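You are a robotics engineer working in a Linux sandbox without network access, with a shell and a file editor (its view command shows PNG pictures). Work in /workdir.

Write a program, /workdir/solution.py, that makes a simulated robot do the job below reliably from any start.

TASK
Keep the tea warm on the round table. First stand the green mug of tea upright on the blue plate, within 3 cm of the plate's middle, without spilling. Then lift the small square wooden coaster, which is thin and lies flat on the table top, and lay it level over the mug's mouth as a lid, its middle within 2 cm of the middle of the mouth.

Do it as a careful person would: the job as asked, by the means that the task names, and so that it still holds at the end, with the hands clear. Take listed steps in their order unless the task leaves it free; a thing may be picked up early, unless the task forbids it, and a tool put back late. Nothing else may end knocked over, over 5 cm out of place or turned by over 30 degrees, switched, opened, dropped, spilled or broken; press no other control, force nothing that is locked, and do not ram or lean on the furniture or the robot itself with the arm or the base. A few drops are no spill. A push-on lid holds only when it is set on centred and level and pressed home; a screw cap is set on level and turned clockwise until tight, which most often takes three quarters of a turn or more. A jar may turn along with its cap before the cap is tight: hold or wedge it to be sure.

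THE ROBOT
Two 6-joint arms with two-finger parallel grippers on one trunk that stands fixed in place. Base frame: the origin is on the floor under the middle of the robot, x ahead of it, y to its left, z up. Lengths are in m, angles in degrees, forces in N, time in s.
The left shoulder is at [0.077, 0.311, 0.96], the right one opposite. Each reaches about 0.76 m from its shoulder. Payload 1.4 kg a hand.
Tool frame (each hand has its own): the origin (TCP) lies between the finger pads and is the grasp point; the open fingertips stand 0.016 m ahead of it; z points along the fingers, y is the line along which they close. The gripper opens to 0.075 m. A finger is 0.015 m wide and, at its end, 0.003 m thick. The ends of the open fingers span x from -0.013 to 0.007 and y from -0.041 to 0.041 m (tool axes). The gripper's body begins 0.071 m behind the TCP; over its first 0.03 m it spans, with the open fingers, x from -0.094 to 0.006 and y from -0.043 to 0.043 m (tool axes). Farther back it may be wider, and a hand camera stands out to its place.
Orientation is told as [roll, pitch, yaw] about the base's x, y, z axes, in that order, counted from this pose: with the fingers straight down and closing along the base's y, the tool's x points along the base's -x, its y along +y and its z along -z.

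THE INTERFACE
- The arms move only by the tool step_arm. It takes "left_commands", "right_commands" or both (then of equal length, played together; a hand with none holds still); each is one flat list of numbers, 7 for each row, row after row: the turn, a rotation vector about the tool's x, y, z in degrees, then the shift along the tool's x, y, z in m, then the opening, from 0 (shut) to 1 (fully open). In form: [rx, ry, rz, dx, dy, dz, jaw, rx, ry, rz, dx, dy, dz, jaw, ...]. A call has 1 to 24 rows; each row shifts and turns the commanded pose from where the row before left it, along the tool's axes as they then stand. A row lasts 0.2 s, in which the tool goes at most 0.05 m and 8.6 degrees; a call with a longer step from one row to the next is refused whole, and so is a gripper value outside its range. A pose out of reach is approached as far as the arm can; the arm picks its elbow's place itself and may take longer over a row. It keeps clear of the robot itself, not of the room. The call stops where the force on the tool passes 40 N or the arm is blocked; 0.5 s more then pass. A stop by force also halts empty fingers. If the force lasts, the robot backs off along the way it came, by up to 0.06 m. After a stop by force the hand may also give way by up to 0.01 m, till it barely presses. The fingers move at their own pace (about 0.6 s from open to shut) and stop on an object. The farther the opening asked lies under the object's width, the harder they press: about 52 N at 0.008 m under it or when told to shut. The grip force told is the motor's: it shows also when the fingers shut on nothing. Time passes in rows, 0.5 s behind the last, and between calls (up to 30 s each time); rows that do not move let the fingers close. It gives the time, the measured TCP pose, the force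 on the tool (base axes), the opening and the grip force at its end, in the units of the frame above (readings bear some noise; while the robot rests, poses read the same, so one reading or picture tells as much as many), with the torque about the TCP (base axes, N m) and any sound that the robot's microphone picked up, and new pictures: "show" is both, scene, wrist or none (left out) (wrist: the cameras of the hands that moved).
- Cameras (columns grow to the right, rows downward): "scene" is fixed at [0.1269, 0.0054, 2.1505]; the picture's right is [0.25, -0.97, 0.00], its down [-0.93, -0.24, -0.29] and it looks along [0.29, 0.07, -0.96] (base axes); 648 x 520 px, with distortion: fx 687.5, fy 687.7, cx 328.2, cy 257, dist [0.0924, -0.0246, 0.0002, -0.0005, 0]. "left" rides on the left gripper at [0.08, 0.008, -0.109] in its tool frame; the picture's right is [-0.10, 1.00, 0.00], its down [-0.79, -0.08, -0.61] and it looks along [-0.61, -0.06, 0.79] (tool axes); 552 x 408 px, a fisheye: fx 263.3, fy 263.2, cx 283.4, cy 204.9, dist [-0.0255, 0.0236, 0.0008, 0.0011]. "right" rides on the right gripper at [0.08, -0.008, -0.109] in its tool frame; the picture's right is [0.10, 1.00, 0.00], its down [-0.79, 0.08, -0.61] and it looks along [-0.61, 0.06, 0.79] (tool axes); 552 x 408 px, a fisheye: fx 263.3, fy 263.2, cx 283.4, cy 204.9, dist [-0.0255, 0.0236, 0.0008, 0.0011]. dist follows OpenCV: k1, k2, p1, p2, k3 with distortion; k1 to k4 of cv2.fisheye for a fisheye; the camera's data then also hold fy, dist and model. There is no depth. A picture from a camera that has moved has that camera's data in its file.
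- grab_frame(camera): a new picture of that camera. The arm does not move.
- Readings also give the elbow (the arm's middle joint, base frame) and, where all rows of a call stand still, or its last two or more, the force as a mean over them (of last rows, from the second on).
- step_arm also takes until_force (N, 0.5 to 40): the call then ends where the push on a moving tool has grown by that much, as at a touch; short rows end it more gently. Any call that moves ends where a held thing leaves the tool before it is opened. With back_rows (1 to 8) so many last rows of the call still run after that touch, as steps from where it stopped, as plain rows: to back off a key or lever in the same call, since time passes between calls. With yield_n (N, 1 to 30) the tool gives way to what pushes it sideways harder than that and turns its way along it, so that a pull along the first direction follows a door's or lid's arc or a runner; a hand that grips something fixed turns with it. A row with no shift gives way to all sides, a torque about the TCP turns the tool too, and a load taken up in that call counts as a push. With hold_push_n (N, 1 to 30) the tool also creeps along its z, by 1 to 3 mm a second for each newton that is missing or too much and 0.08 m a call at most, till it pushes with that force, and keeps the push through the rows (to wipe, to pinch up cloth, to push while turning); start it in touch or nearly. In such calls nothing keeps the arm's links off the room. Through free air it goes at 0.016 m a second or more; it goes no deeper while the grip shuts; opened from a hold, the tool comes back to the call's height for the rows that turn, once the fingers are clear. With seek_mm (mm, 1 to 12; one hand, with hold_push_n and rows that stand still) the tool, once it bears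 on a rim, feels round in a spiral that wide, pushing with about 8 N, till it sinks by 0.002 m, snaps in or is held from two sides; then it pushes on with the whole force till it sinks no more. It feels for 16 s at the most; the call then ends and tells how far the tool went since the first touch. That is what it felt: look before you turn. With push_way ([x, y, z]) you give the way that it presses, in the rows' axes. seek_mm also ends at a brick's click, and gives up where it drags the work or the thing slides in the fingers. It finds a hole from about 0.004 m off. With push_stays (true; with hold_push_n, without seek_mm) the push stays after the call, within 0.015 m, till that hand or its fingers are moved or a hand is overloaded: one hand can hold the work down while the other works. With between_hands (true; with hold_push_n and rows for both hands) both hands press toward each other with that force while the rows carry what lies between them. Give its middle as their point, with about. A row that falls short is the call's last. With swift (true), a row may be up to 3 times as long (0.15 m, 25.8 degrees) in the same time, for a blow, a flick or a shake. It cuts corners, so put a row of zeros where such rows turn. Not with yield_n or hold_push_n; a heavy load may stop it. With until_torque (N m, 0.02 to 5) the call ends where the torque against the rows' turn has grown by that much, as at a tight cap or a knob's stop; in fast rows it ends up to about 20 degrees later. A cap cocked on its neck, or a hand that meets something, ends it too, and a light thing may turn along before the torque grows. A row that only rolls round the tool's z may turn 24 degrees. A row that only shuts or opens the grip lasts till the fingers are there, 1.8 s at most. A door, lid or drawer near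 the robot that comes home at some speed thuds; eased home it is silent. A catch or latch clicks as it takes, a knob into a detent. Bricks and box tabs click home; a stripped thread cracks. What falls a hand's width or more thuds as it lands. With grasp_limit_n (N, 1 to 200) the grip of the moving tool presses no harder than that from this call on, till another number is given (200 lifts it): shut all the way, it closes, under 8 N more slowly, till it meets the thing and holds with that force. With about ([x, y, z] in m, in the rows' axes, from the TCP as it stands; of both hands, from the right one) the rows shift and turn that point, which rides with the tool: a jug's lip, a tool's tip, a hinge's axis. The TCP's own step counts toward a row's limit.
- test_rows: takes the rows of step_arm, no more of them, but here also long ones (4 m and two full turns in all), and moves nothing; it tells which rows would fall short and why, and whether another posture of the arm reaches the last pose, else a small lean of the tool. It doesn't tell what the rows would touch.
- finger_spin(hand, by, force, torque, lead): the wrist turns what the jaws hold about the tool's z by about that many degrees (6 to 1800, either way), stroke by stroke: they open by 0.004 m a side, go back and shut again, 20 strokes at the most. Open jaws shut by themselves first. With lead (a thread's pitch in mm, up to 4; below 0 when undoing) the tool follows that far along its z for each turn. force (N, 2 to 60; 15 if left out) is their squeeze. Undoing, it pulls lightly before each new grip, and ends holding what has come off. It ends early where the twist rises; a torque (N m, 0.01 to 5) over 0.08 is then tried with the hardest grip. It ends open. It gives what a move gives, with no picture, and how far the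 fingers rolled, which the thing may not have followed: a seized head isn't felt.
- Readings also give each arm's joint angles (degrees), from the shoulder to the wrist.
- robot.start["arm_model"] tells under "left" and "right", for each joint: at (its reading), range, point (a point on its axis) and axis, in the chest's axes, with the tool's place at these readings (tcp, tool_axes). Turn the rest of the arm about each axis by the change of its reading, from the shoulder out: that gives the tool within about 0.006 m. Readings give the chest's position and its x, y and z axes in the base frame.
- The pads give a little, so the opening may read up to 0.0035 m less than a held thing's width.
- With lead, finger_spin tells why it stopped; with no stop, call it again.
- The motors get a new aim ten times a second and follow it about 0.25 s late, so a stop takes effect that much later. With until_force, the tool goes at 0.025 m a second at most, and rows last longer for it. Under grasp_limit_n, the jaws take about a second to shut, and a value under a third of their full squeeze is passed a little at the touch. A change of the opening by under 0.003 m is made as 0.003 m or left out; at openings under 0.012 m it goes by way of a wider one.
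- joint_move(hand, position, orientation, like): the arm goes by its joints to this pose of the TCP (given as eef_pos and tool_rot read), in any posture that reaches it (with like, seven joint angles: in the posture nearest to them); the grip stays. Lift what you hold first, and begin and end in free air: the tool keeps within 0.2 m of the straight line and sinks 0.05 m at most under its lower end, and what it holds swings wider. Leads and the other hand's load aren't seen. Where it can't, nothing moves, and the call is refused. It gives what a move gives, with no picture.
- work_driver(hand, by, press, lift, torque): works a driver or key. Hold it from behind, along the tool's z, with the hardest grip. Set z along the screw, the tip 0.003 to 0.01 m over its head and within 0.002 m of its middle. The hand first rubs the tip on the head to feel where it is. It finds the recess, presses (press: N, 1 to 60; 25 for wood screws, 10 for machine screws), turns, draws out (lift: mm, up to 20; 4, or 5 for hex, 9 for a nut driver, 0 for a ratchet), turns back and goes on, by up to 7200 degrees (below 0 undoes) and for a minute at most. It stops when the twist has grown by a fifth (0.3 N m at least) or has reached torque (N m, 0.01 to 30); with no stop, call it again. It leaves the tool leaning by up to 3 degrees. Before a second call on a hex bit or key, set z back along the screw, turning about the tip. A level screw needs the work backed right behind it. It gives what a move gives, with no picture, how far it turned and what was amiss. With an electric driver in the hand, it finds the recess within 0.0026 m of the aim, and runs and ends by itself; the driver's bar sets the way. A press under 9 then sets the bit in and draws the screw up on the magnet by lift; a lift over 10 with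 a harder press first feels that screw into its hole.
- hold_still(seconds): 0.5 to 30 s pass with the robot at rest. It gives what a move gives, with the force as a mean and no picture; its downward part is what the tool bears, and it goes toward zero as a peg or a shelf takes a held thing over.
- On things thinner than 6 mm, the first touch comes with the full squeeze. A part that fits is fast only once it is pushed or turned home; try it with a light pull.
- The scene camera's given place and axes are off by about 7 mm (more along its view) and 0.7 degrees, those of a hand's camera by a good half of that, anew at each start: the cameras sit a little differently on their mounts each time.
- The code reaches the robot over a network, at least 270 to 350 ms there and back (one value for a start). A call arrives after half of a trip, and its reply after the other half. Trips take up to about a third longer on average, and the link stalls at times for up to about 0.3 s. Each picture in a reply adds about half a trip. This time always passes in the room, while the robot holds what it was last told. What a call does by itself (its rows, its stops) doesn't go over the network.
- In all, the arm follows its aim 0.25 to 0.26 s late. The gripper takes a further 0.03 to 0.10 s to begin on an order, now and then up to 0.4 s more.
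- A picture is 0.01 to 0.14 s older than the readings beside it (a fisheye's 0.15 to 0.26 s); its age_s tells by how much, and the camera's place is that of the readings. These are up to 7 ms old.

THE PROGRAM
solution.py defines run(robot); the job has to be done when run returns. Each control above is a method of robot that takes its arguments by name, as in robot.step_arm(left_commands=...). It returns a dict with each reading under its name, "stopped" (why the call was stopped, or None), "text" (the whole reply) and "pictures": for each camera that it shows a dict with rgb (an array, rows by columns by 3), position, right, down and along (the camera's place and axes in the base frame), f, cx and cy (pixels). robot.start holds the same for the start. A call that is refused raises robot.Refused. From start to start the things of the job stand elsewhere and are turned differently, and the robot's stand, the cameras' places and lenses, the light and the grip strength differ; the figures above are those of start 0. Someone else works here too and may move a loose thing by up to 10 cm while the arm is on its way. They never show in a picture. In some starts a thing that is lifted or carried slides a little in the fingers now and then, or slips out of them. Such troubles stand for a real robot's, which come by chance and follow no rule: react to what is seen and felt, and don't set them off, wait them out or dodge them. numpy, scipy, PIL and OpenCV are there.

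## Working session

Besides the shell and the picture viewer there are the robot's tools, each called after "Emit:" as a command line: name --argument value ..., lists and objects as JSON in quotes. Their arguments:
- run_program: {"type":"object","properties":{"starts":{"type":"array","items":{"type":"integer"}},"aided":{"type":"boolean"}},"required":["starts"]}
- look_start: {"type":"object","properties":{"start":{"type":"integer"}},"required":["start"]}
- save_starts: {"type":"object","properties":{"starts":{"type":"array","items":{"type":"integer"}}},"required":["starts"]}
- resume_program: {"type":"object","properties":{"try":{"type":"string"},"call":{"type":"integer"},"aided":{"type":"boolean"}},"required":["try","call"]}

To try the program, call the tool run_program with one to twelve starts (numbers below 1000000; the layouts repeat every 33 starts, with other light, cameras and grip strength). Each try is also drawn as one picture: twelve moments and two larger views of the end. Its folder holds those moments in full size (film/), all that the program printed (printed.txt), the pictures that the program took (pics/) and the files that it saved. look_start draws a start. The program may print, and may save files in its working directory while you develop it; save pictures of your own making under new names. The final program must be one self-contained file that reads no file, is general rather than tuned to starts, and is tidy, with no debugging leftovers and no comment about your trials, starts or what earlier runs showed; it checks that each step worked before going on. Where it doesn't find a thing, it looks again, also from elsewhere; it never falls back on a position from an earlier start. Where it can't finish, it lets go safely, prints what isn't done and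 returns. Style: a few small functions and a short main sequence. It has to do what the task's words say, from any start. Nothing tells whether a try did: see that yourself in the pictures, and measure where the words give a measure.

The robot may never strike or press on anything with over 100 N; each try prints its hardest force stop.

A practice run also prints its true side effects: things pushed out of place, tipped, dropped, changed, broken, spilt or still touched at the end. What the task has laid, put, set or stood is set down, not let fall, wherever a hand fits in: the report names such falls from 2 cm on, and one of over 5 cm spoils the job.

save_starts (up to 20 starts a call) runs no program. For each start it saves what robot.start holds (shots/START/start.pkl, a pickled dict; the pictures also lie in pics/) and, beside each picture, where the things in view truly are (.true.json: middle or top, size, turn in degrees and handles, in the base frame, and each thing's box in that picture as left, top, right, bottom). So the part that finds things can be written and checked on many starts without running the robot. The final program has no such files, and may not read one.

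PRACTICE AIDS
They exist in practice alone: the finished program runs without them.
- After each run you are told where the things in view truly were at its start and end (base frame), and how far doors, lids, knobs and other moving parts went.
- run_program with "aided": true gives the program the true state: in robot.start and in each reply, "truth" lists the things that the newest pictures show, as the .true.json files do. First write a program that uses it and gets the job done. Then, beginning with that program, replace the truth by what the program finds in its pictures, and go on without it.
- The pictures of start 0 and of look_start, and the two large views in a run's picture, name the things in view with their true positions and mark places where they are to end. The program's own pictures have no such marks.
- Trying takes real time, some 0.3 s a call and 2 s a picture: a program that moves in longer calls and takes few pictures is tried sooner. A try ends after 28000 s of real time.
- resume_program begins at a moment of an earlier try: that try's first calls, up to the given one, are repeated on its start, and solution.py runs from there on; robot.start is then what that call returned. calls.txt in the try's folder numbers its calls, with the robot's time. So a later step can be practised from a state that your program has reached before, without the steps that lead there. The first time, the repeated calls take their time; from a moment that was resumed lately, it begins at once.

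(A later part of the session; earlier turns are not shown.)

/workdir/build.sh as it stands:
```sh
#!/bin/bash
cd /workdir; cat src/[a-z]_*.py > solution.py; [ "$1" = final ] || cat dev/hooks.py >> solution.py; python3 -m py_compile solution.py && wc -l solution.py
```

View /workdir/runs/032_start221/film.png

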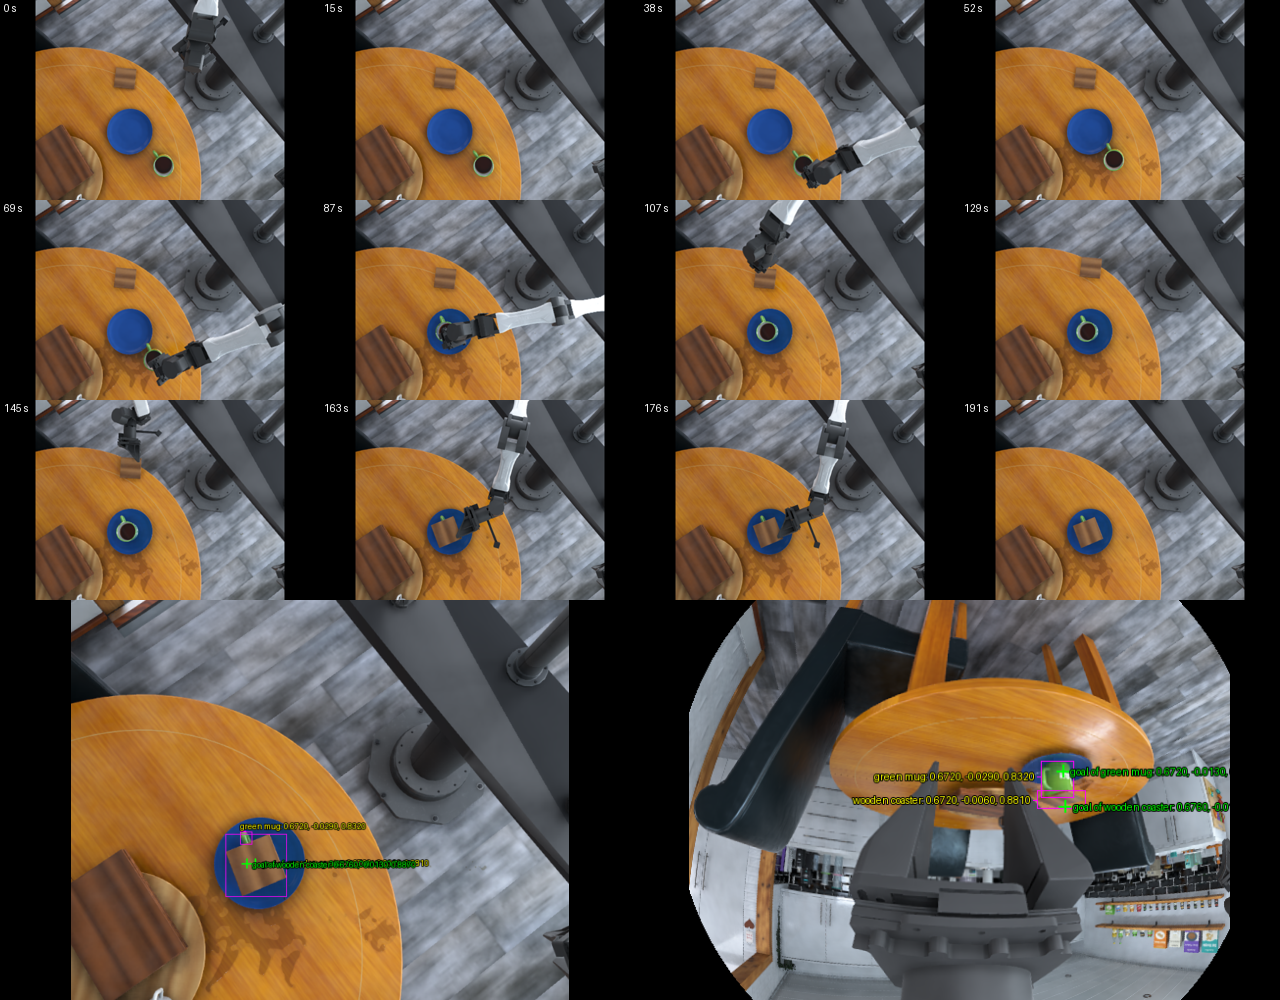

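```bash
cd /workdir; ls runs/032_start221 runs/032_start221/*/ | head -120; head -50 runs/032_start221/calls.txt | cut -c1-220; ls dev; cat dev/hooks.py
```

```text
runs/032_start221:
calls.txt
film
film.png
pics
printed.txt
solution.py

runs/032_start221/film/:
00_0s.png
01_15s.png
02_38s.png
03_52s.png
04_69s.png
05_87s.png
06_107s.png
07_129s.png
08_145s.png
09_163s.png
10_176s.png
11_191s.png

runs/032_start221/pics/:
000_left.json
000_left.png
000_right.json
000_right.png
000_scene.json
000_scene.png
002_left.json
002_left.png
005_right.json
005_right.png
009_scene.json
009_scene.png
011_left.json
011_left.png
014_left.json
014_left.png
017_left.json
017_left.png
019_left.json
019_left.png
025_left.json
025_left.png
028_left.json
028_left.png
036_scene.json
036_scene.png
038_left.json
038_left.png
040_left.json
040_left.png
042_left.json
042_left.png
045_left.json
045_left.png
047_left.json
047_left.png
054_left.json
054_left.png
056_left.json
056_left.png
059_left.json
059_left.png
061_left.json
061_left.png
065_left.json
065_left.png
072_scene.json
072_scene.png
074_right.json
074_right.png
077_right.json
077_right.png
082_right.json
082_right.png
084_right.json
084_right.png
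087_right.json
087_right.png
092_scene.json
092_scene.png
094_right.json
094_right.png
097_right.json
097_right.png
107_right.json
107_right.png
108_scene.json
108_scene.png
110_right.json
110_right.png
111_scene.json
111_scene.png
113_right.json
113_right.png
114_scene.json
114_scene.png
116_right.json
116_right.png
117_scene.json
117_scene.png
119_right.json
119_right.png
120_scene.json
120_scene.png
122_right.json
122_right.png
123_scene.json
123_scene.png
125_right.json
125_right.png
126_scene.json
126_scene.png
133_scene.json
133_scene.png
134_right.json
134_right.png
1 3.6 s step_arm
2 4.8 s step_arm
3 7.9 s step_arm
4 9.1 s step_arm
5 12.2 s step_arm
6 15.0 s step_arm
7 15.3 s grab_frame
8 19.6 s step_arm
9 20.9 s step_arm
10 23.3 s step_arm
11 24.5 s step_arm
12 26.1 s step_arm
13 27.3 s step_arm
14 29.2 s step_arm
15 30.5 s step_arm
16 32.6 s step_arm
17 33.6 s step_arm
18 35.4 s step_arm
19 36.5 s step_arm
20 37.7 s step_arm
21 39.1 s step_arm
22 40.4 s step_arm
23 43.8 s step_arm
24 44.8 s joint_move
25 45.9 s step_arm
26 47.9 s step_arm
27 52.0 s step_arm
28 52.3 s grab_frame
29 56.5 s step_arm
30 57.8 s step_arm
31 59.4 s step_arm
32 61.8 s step_arm
33 63.0 s step_arm
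34 64.7 s step_arm
35 66.0 s step_arm
36 67.9 s step_arm
37 69.1 s step_arm
38 71.2 s step_arm
39 72.2 s step_arm
40 74.1 s step_arm
41 75.6 s step_arm
42 76.8 s step_arm
43 78.2 s step_arm
44 79.4 s step_arm
45 82.2 s step_arm
46 83.5 s step_arm
47 84.8 s step_arm
48 86.0 s step_arm
49 87.4 s step_arm
50 89.1 s step_arm
a.png
b.png
b1.png
b2.png
b3.png
base.py
c.png
e1.py
e2.py
ends.txt
exp_grip.py
geo.py
hooks.py
kin.py
lib.py
mc_co.txt
mc_mug.txt
mc_none.txt
mc_plate.txt
ov.py
rep.py
replay_tail.py
s0.png
s1.png
s2.png
score.py
sheet.py
show.py
sol_014.py
sub.py
t1.py
t10.py
t11.py
t12.py
t13.py
t14.py
t15.py
t16.py
t17.py
t18.py
t19.py
t2.py
t20.py
t21.py
t22.py
t23.py
t24.py
t25.py
t26.py
t27.py
t28.py
t29.py
t3.py
t30.py
t31.py
t32.py
t33.py
t34.py
t35.py
t36.py
t37.py
t38.py
t39.py
t4.py
t40.py
t41.py
t42.py
t43.py
t5.py
t6.py
t7.py
t8.py
t9.py
tab.pkl
vis.py


# ================= development hooks
import pickle, time, traceback
np.set_printoptions(precision=1, suppress=True, linewidth=200)
LOG, COUNT, MOVES = [], {}, []
import builtins
_dev = open('dev.txt', 'w')
def print(*a, **k):
    builtins.print(*a, file=_dev, flush=True)
    if str(a[0]).startswith(('Setback', 'Not done')): builtins.print(*a)


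class Proxy:
    def __init__(s, robot):
        s.r, s.n, s.start, s.Refused, s.last = robot, 0, robot.start, robot.Refused, robot.start
        s.truth = {t['name']: t for t in robot.start.get('truth', [])}

    def __getattr__(s, name):
        def call(**kw):
            s.n += 1
            r = getattr(s.r, name)(**kw)
            if 'time' in r: s.last = r
            for l in r.get('text', '').split('\n'):
                if 'out of reach' in l: print('      !!', s.n, l[:400])
            s.truth.update({t['name']: t for t in r.get('truth', [])})
            for cam, p in (r.get('pictures') or {}).items():
                p['file'] = '%03d_%s' % (s.n, cam); p['k'] = COUNT[cam] = COUNT.get(cam, 0) + 1
            return r
        return call


def P(p): return (np.array(p.p), np.array(p.R))
def mm(v): return np.round(np.array(v) * 1000).astype(int)


_fit = fit
def fit(view, poses, doubts, reaches, pivot=None):
    out, sup = _fit(view, poses, doubts, reaches, pivot)
    LOG.append(dict(lens={k: v for k, v in view.lens.items() if k != 'rgb'}, cam=P(view.pose), clear=np.packbits(view.clear > 0.5),
                    poses={n: P(p) for n, p in poses.items()}, doubts=doubts, reaches=reaches, pivot=pivot,
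                    out={n: P(p) for n, p in out.items()}, sup=sup, ctx=dict(CTX)))
    return out, sup


CTX = {}
_look = Scene.look
def look(s, hand, anchor, loose=None):
    n = len(LOG); before = hand.error
    CTX.update(side=hand.side, anchor=anchor, held=hand.held, gap=hand.gap, mount=P(hand.mount))
    try:
        return _look(s, hand, anchor, loose)
    finally:
        fs = LOG[n:]
        if fs:
            fs[0]['reading'] = P(hand.reading); fs[0]['truth'] = dict(s.robot.truth)
        miss = hand.pose.p - hand.goal.p
        print('   look', fs and fs[0]['lens']['file'], anchor, 'err', mm(hand.error.p), rotvec(hand.error.R) / DEG, 'chg', mm(hand.error.p - before.p), 'miss', mm(miss), rotvec(hand.pose.R @ hand.goal.R.T) / DEG,
              '|'.join(' '.join('%s%d/%d' % (k[0], *v) for k, v in f['sup'].items()) for f in fs),
              ('held %s tilt %s grip %s' % (mm(s[hand.held].p), s[hand.held].R[:2, 2] / DEG, mm(hand.grip.p)) if hand.held else ''),
              ('inset %.1f' % (1000 * s.inset(s[loose].p)) if loose else ''))
        CTX.clear()
Scene.look = look

_play = Hand.play
def play(s, aims=(), pace=0.03, rest=0, show='none'):
    a0, m0 = s.aim, s.joints(s.reading)[0]
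    try:
        _play(s, aims, pace, rest, show)
    finally:
        MOVES.append(dict(n=s.robot.n, side=s.side, a0=a0, m0=m0, a1=s.aim, m1=s.joints(s.reading)[0], load=s.load, brace=s.bracing(s.aim), pace=pace, aims=np.array(aims), held=s.held, who=traceback.extract_stack()[-3].name))
        if show == 'none':
            r = s.reply; st = [f.name for f in traceback.extract_stack()[:-1]]
            print('%3d t%.0f' % (s.robot.n, r['time']), s.side[0], '/'.join(st[st.index('_run') + 1 if '_run' in st else -3:][-3:]), mm(s.pose.p), 'miss', mm(s.pose.p - s.goal.p), 'F', r[s.side + '_wrist_force'], 'gap %.4f' % s.gap, 'trim', s.trim / DEG, r['stopped'] or '', 'q', s.joints(s.reading)[0] / DEG,
                  *[l for l in r['text'].split('\n') if ':' not in l or not l.startswith(('time', 'left', 'right', 'chest'))])
Hand.play = play

_survey = Scene.survey
def survey(s):
    n = len(LOG)
    try:
        _survey(s)
    finally:
        print('SURVEY', {k: (mm(v.p).tolist(), round(float(bearing(v.R[:, 0]) / DEG))) for k, v in s.things.items()}, 'inset', 'coaster' in s.things and mm(s.inset(s['coaster'].p)),
              ' '.join('%s%d/%d' % (k[0], *v) for f in LOG[n:] for k, v in f['sup'].items()))
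        if s.robot.truth: print('TRUTH', {k: (t.get('centre', t.get('top')), t.get('yaw'), t.get('tilt')) for k, t in s.robot.truth.items() if k in ('green mug', 'waffle plate', 'wooden coaster')})
Scene.survey = survey

_calibrate = calibrate
def calibrate(scene, hand):
    m = hand.mount
    _calibrate(scene, hand)
    print('   CAL', hand.side, mm(hand.mount.p - m.p), rotvec(hand.mount.R @ m.R.T) / DEG, LOG[-1]['sup'])

_next_step = next_step
def next_step(scene):
    return None if MUG_ONLY and scene.plated else _next_step(scene)
MUG_ONLY = False

_find_lean = Scene.find_lean
def find_lean(s, hand):
    r = _find_lean(s, hand)
    print('NOTE lean', mm(s['mug'].p), s['mug'].R[:2, 2] / DEG, ' '.join('%d/%d' % f['sup']['mug'] for f in LOG[-4:]), 'true tilt', s.robot.truth.get('green mug', {}).get('tilt'))
    return r
Scene.find_lean = find_lean

_draw = draw
def draw(scene, hand, goal):
    print('NOTE press dip %.0f' % (-np.arcsin(hand.pose.R[2, 2]) / DEG))
    _draw(scene, hand, goal)

_pinch = pinch
def pinch(hand, name, grip, thickest):
    _pinch(hand, name, grip, thickest)
    if name == 'mug': print('NOTE dip %.0f gap %.4f' % (-np.arcsin(hand.pose.R[2, 2]) / DEG, hand.gap))

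SCENE = []
_init = Scene.__init__
def init(s, robot):
    _init(s, robot); SCENE.append(s)
Scene.__init__ = init
DROP = {}
_drive = Hand.drive
def drive(s, goals, pace, learn=True):
    k = int(round(s.robot.start['left_eef_pos'][0] * 1e4))
    if s.held == 'mug' and k in DROP:
        plate = SCENE[0]['plate'].p; end = (goals[-1] @ s.grip).p; now = (s.pose @ s.grip).p
        if span(end - plate) < 0.01 and span(now - plate) > 0.13:
            r = DROP.pop(k); part = 1 - r / span(now - plate)
            _drive(s, (s.pose + (end - now) * [1, 1, 0] * part)[None], pace)
            print('NOTE drop at', r)
            s.held = None; s.open(0.016); s.load = 0.0; s.relax(); s.opening = 0.04
            raise Setback('test drop')
    _drive(s, goals, pace, learn)
Hand.drive = drive

_run = run
def run(robot):
    t0 = time.process_time()
    try:
        _run(Proxy(robot))
    finally:
        print('cpu %.0f s' % (time.process_time() - t0))
        pickle.dump(MOVES, open('moves.pkl', 'wb'))
        pickle.dump(LOG, open('log.pkl', 'wb'))
```

```bash
cd /workdir; cat > dev/mont.py <<'E'
import sys,cv2,numpy as np
out=sys.argv[1]; cols=int(sys.argv[2]); fs=sys.argv[3:]
ims=[]
for f in fs:
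    im=cv2.imread(f); im=cv2.resize(im,(552,int(im.shape[0]*552/im.shape[1])))
    c=np.zeros((445,552,3),np.uint8); c[:min(445,im.shape[0])]=im[:445]
    cv2.putText(c,f.split('/')[-1],(5,20),0,0.6,(0,255,255),2); ims.append(c)
while len(ims)%cols: ims.append(ims[0]*0)
cv2.imwrite(out,np.vstack([np.hstack(ims[i:i+cols]) for i in range(0,len(ims),cols)]))
E
d=runs/032_start221/pics; python3 dev/mont.py dev/a.png 3 $d/019_left.png $d/025_left.png $d/028_left.png $d/036_scene.png $d/038_left.png $d/047_left.png; cat $d/025_left.json | head -c 600; ls runs/032_start227/pics | grep png | tr '\n' ' '; sed -n 15,100p runs/032_start227/calls.txt | tr '\n' ';'
```

```text
{"position": [0.5032, 0.2411, 0.8839], "right": [0.1387, 0.9859, 0.0932], "down": [-0.0826, -0.0824, 0.9932], "along": [0.9868, -0.1455, 0.0701], "f": 263.3, "cx": 283.4, "cy": 204.9, "fy": 263.2, "dist": [-0.0255, 0.0236, 0.0008, 0.0011], "model": "fisheye", "age_s": 0.18}000_left.png 000_right.png 000_scene.png 002_left.png 005_right.png 009_scene.png 011_left.png 014_left.png 017_left.png 019_left.png 025_left.png 028_left.png 030_left.png 033_left.png 036_left.png 043_scene.png 046_right.png 048_right.png 051_right.png 053_right.png 059_right.png 068_scene.png 070_right.png 072_right.png 074_right.png 077_right.png 079_right.png 085_right.png 094_scene.png 096_right.png 097_right.png 100_right.png 102_right.png 105_right.png 110_right.png 113_right.png 115_right.png 117_right.png 120_right.png 122_right.png 124_right.png 128_right.png 135_scene.png 137_right.png 139_right.png 144_right.png 146_right.png 149_right.png 153_scene.png 154_left.png 156_right.png 158_right.png 163_right.png 165_right.png 170_scene.png 172_right.png 174_right.png 183_right.png 184_scene.png 186_right.png 187_scene.png 189_right.png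 190_scene.png 192_right.png 193_scene.png 195_right.png 196_scene.png 201_scene.png 202_right.png 15 29.9 s step_arm;16 32.1 s step_arm;17 33.1 s step_arm;18 34.7 s step_arm;19 35.8 s step_arm;20 37.0 s step_arm;21 38.4 s step_arm;22 39.6 s step_arm;23 40.9 s step_arm;24 42.1 s step_arm;25 44.9 s step_arm;26 46.1 s step_arm;27 47.7 s step_arm;28 49.2 s step_arm;29 50.5 s step_arm;30 51.8 s step_arm;31 53.7 s step_arm;32 55.9 s step_arm;33 59.9 s step_arm;34 60.2 s grab_frame;35 65.7 s step_arm;36 66.9 s step_arm;37 69.3 s step_arm;38 70.5 s step_arm;39 72.3 s step_arm;40 73.5 s step_arm;41 75.4 s step_arm;42 76.6 s step_arm;43 78.7 s step_arm;44 79.8 s step_arm;45 81.5 s step_arm;46 82.6 s step_arm;47 83.9 s step_arm;48 86.9 s step_arm;49 87.9 s joint_move;50 88.9 s step_arm;51 91.2 s step_arm;52 95.6 s step_arm;53 95.9 s grab_frame;54 100.9 s step_arm;55 102.1 s step_arm;56 103.7 s step_arm;57 106.0 s step_arm;58 107.2 s step_arm;59 109.0 s step_arm;60 110.2 s step_arm;61 112.1 s step_arm;62 113.3 s step_arm;63 115.4 s step_arm;64 116.4 s step_arm;65 118.0 s step_arm;66 119.3 s step_arm;67 120.5 s step_arm;68 123.3 s step_arm;69 124.4 s joint_move;70 126.4 s step_arm;71 127.4 s step_arm;72 129.7 s step_arm;73 133.6 s step_arm;74 133.9 s grab_frame;75 138.1 s step_arm;76 139.3 s step_arm;77 141.0 s step_arm;78 143.4 s step_arm;79 144.6 s step_arm;80 146.3 s step_arm;81 147.5 s step_arm;82 149.6 s step_arm;83 150.8 s step_arm;84 153.1 s step_arm;85 154.1 s step_arm;86 155.8 s step_arm;87 157.0 s step_arm;88 158.2 s step_arm;89 159.8 s step_arm;90 161.0 s step_arm;91 162.5 s step_arm;92 163.7 s step_arm;93 165.1 s step_arm;94 166.3 s step_arm;95 167.7 s step_arm;96 168.9 s step_arm;97 170.4 s step_arm;98 171.6 s step_arm;99 173.1 s step_arm;100 174.3 s step_arm;
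```

View /workdir/dev/a.png

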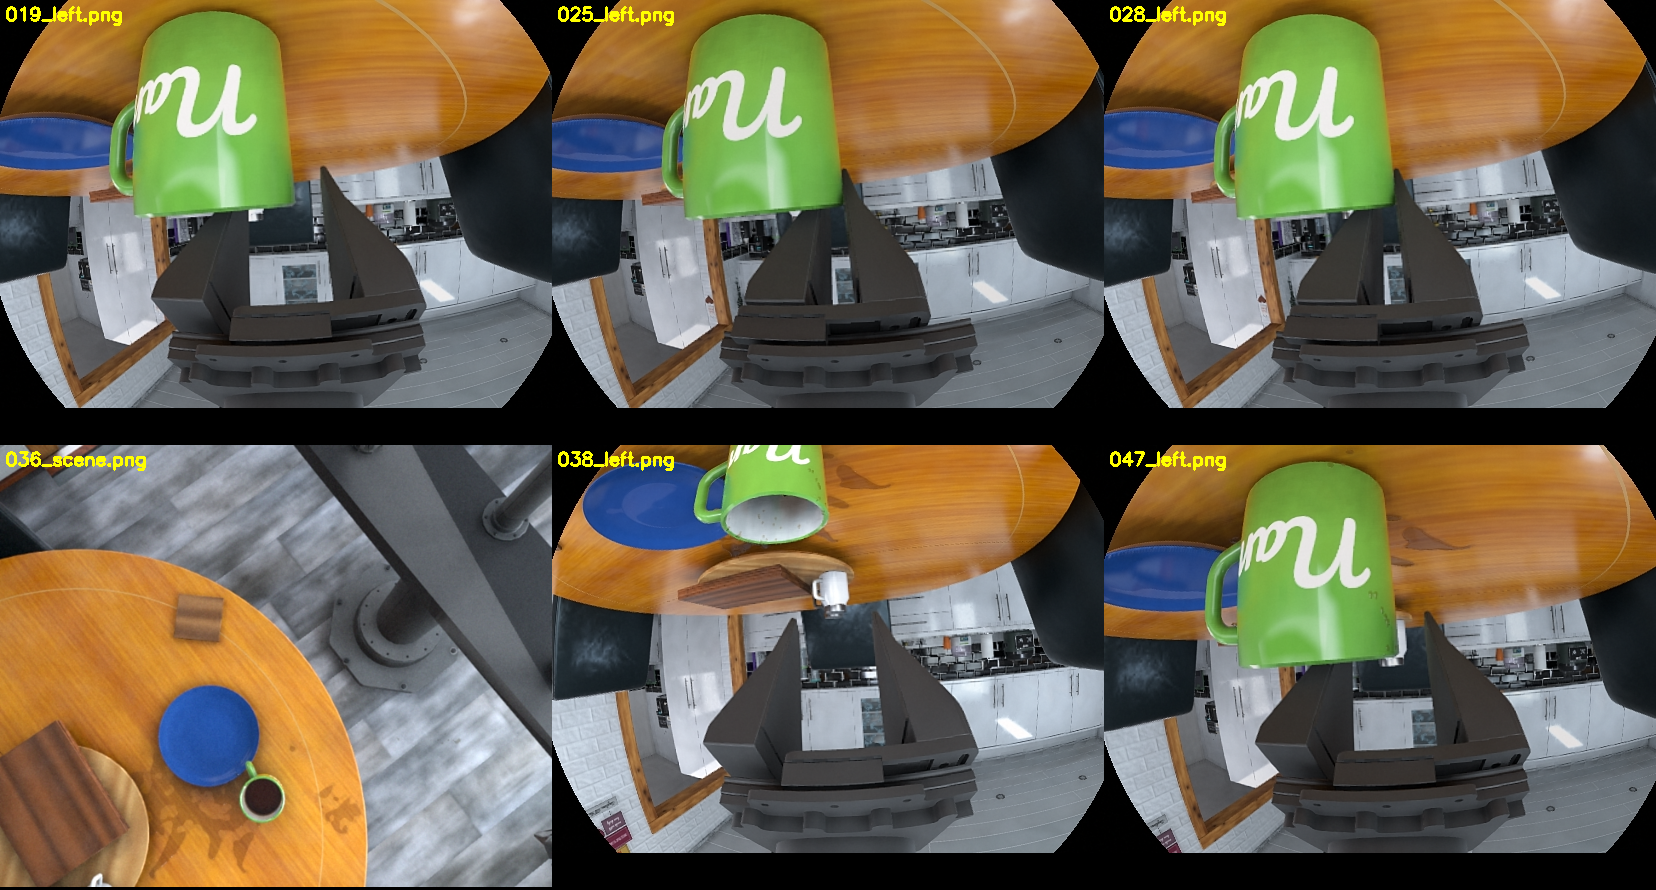

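View /workdir/runs/032_start227/film.png

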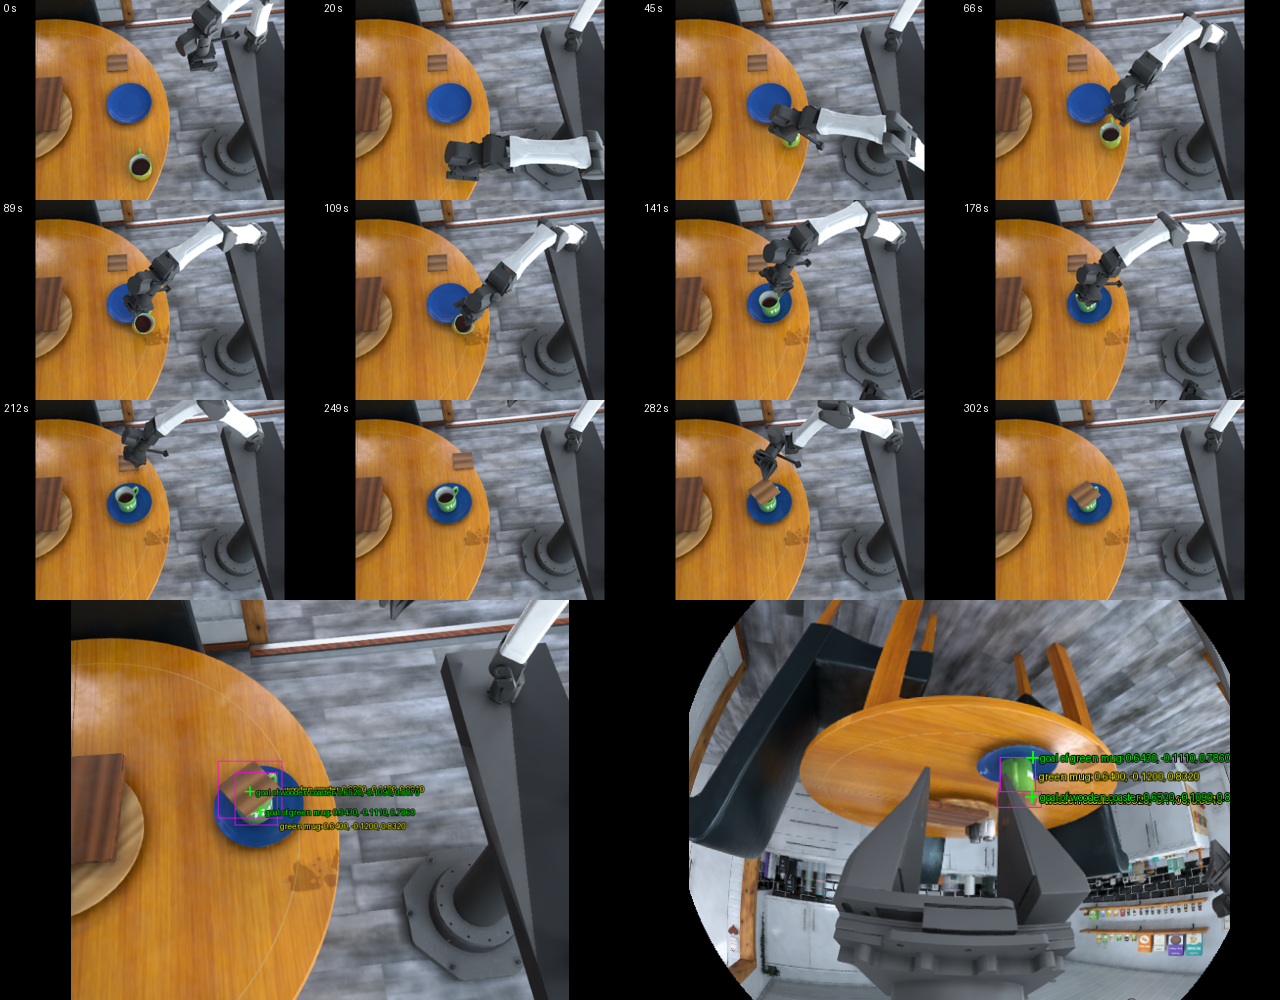

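```bash
cd /workdir; ls; ls *.md *.txt 2>/dev/null; grep -l "mug has left" runs/*/printed.txt runs/*/dev.txt 2>/dev/null | tr '\n' ' '; echo; ls runs | cut -d_ -f1 | uniq -c | tr '\n' ' '; cat dev/exp_grip.py | head -60
```

```text
__pycache__
build.sh
dev
old
pics
runs
shots
solution.py
src
start0
runs/017_start18/printed.txt runs/017_start31/printed.txt runs/018_start12/printed.txt runs/018_start31/printed.txt runs/019_start31/printed.txt runs/020_start31/printed.txt runs/021_start31/printed.txt runs/022_start12/printed.txt runs/023_start21/printed.txt runs/023_start23/printed.txt runs/023_start25/printed.txt runs/023_start32/printed.txt runs/024_start31/printed.txt runs/025_start31/printed.txt runs/026_start18/printed.txt runs/027_start18/printed.txt runs/032_start221/printed.txt runs/032_start227/printed.txt runs/019_start31/dev.txt runs/020_start31/dev.txt runs/021_start31/dev.txt runs/022_start12/dev.txt runs/023_start21/dev.txt runs/023_start23/dev.txt runs/023_start25/dev.txt runs/023_start32/dev.txt runs/024_start31/dev.txt runs/025_start31/dev.txt runs/026_start18/dev.txt 
      1 003       1 004       1 005       1 006       1 007       1 008       1 009       1 010       1 011       1 012       1 013       1 014       6 015      12 016      12 017      12 018       3 019       6 020       8 021       3 022      12 023       8 024       8 025      12 026       2 027      12 028      12 029      12 030      12 031      12 032 
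# ================= grip experiment
PARAM = {}
def wall_grips():
    dip = WALL_DIPS[:, None]
    slant = FINGER_WIDTH * np.sin(dip)
    depth = PARAM['depth'] / 1000 + 0 * dip
    end = vector((depth / np.tan(dip) - slant) / 2 + PARAM['fore'] / 1000, [0.035, -0.035], MUG_HEIGHT - depth)
    return (Pose(end, attitude(0, dip)) @ Pose(-FINGER_END)).inverse()

def plan_mug(scene, hands):
    hand = scene.hands[0]; mug = scene['mug']
    poses = over(mug.p, wall_grips(), mug.R)[:, :1]
    sc = mug_comfort(scene, hand, poses, ['mug']).clip(max=1) - wrist_yaw(hand, poses)
    return hand, poses[peak(sc)]

def _run(robot):
    global WALL_DIPS
    scene = Scene(robot)
    calibrate(scene, scene.hands[0])
    withdraw(scene, LOOKOUTS[0]); scene.survey()
    home = scene['mug'].p
    for dip, depth, fore, force in TESTS:
        try:
            WALL_DIPS = np.array([dip * DEG]); PARAM.update(depth=depth, fore=fore)
            hand = scene.hands[0]
            hand.reply = robot.step_arm(left_commands=[0] * 6 + [hand.opening / FULL_OPENING], grasp_limit_n=force, show='none')
            hand = take_mug(scene)
            gaps = [hand.gap]; f = hand.reply['left_grip_force']
            start = Pose(home + Z * 0.012, (hand.pose @ hand.grip).R)
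            hand.drive(start[None] @ hand.grip.inverse(), 0.021); gaps.append(hand.gap)
            scene.look(hand, 'plate'); g0 = hand.grip
            approach(scene, hand, start, 'plate', 0.006); gaps.append(hand.gap)
            for k in range(6):
                ys = np.arange(1, 5) * -0.02 if k % 2 == 0 else np.arange(3, -1, -1) * -0.02
                hand.drive((start + np.outer(ys, Y)) @ hand.grip.inverse(), 0.021); gaps.append(hand.gap)
                if hand.gap < gaps[0] - 0.002: break
            scene.look(hand, 'plate')
            def rel(g):
                r = g.inverse(); e = r.place(FINGER_END)
                fw = level(bearing(r.R[:, 2]))
                return 'depth %.1f fore %.1f dip %.1f roll %.1f' % (1000 * (MUG_HEIGHT - e[2]), 1000 * e @ fw, -np.arcsin(r.R[2, 2]) / DEG, np.arcsin(r.R[2, 1]) / DEG)
            builtins.print('TEST', (dip, depth, fore, force), 'F', f, 'gaps', np.array(gaps) * 1000, '|', rel(g0), '|', rel(hand.grip))
            set_down(scene, hand, TABLE_TOP, 'plate')
        except Setback as e:
            builtins.print('TEST', (dip, depth, fore, force), 'setback', e)
            if scene.held: put_back(scene)
            withdraw(scene, LOOKOUTS[0]); scene.survey()
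TESTS = [(58, 33, 0, 200), (58, 33, -5, 200), (58, 33, 5, 200), (58, 26, 0, 200), (58, 38, 0, 200), (48, 32, 0, 200), (38, 25, 0, 200), (38, 19, 0, 200), (68, 33, 0, 200), (58, 33, 0, 25), (58, 33, 0, 200)]
```

```bash
cd /workdir; ./build.sh; cat runs/032_start221/printed.txt | head; cat dev/rep.py
```

```text
1302 solution.py
Setback: the mug has left the fingers
Done: the mug stands on the plate with the coaster on it as a lid.
"""summary of a batch from dev.txt"""
import sys,glob,re
for d in sorted(glob.glob('/workdir/runs/%03d_*'%int(sys.argv[1]))):
    L=open(d+'/dev.txt').read().split('\n')
    z=[]; gap=None; last=None
    for l in L:
        m=re.search(r'gap ([\d.]+)',l)
        if m: gap=float(m[1])*1000
        m=re.search(r'held \[ *(-?\d+) +(-?\d+) +(\d+)\]',l)
        if m:
            if last is None or abs(gap-last)>0.35: z.append('g%.1f'%gap); last=gap
            z.append(str(int(m[3])-780))
        m=re.search(r'inset (-?[\d.]+)$',l)
        if m and ' table ' in l: z.append('i'+m[1].split('.')[0])
        if l.startswith('Setback'): z.append('['+l[9:]+']')
        if l.startswith('NOTE'): z.append('<'+l[5:]+'>'); last=gap
        if l.startswith('SURVEY'): z.append('|')
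        if l.startswith(('Done','Not')): z.append(l[:8])
    print(d[18:],' '.join(z))
```

Emit:
run_program --starts '[221,227]' --aided true

```text
start 221: the program ran to its end; ended at 170 s after 95 calls; force stops 0; side effects: none; picture: runs/033_start221/film.png
truly, at the start (base frame, m): green mug middle [0.637, 0.17, 0.826], turned -90.0 degrees; waffle plate top [0.672, -0.013, 0.786], turned 180.0 degrees; wooden coaster middle [0.549, -0.225, 0.783], turned 138.0 degrees
truly, at the end (base frame, m): green mug middle [0.674, -0.029, 0.832], turned -97.0 degrees; waffle plate top [0.672, -0.013, 0.786], turned 180.0 degrees; wooden coaster middle [0.672, -0.005, 0.881], turned 75.0 degrees
truly, parts that move: bamboo turntable turns from 0 (shut) to 360 (open) degrees: 0 at the start, 0 to 0 on the way, 0 at the end
Setback: the right hand doesn't see the coaster where it was

start 227: the program ran to its end; ended at 267 s after 151 calls; force stops 0; side effects: spilled 3 ml or g; something was spilt; picture: runs/033_start227/film.png
truly, at the start (base frame, m): green mug middle [0.613, 0.167, 0.826], turned -90.0 degrees; waffle plate top [0.644, -0.11, 0.786], turned -71.0 degrees; wooden coaster middle [0.689, -0.34, 0.783], turned -1.0 degrees; side plate middle [0.644, -0.11, 0.79], turned -71.0 degrees
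truly, at the end (base frame, m): green mug middle [0.635, -0.118, 0.832], turned -144.0 degrees; waffle plate top [0.644, -0.11, 0.786], turned -71.0 degrees; wooden coaster middle [0.649, -0.115, 0.881], turned 36.0 degrees
truly, parts that move: bamboo turntable turns from 0 (shut) to 360 (open) degrees: 0 at the start, 0 to 0 on the way, 0 at the end
Setback: the mug has left the fingers
```

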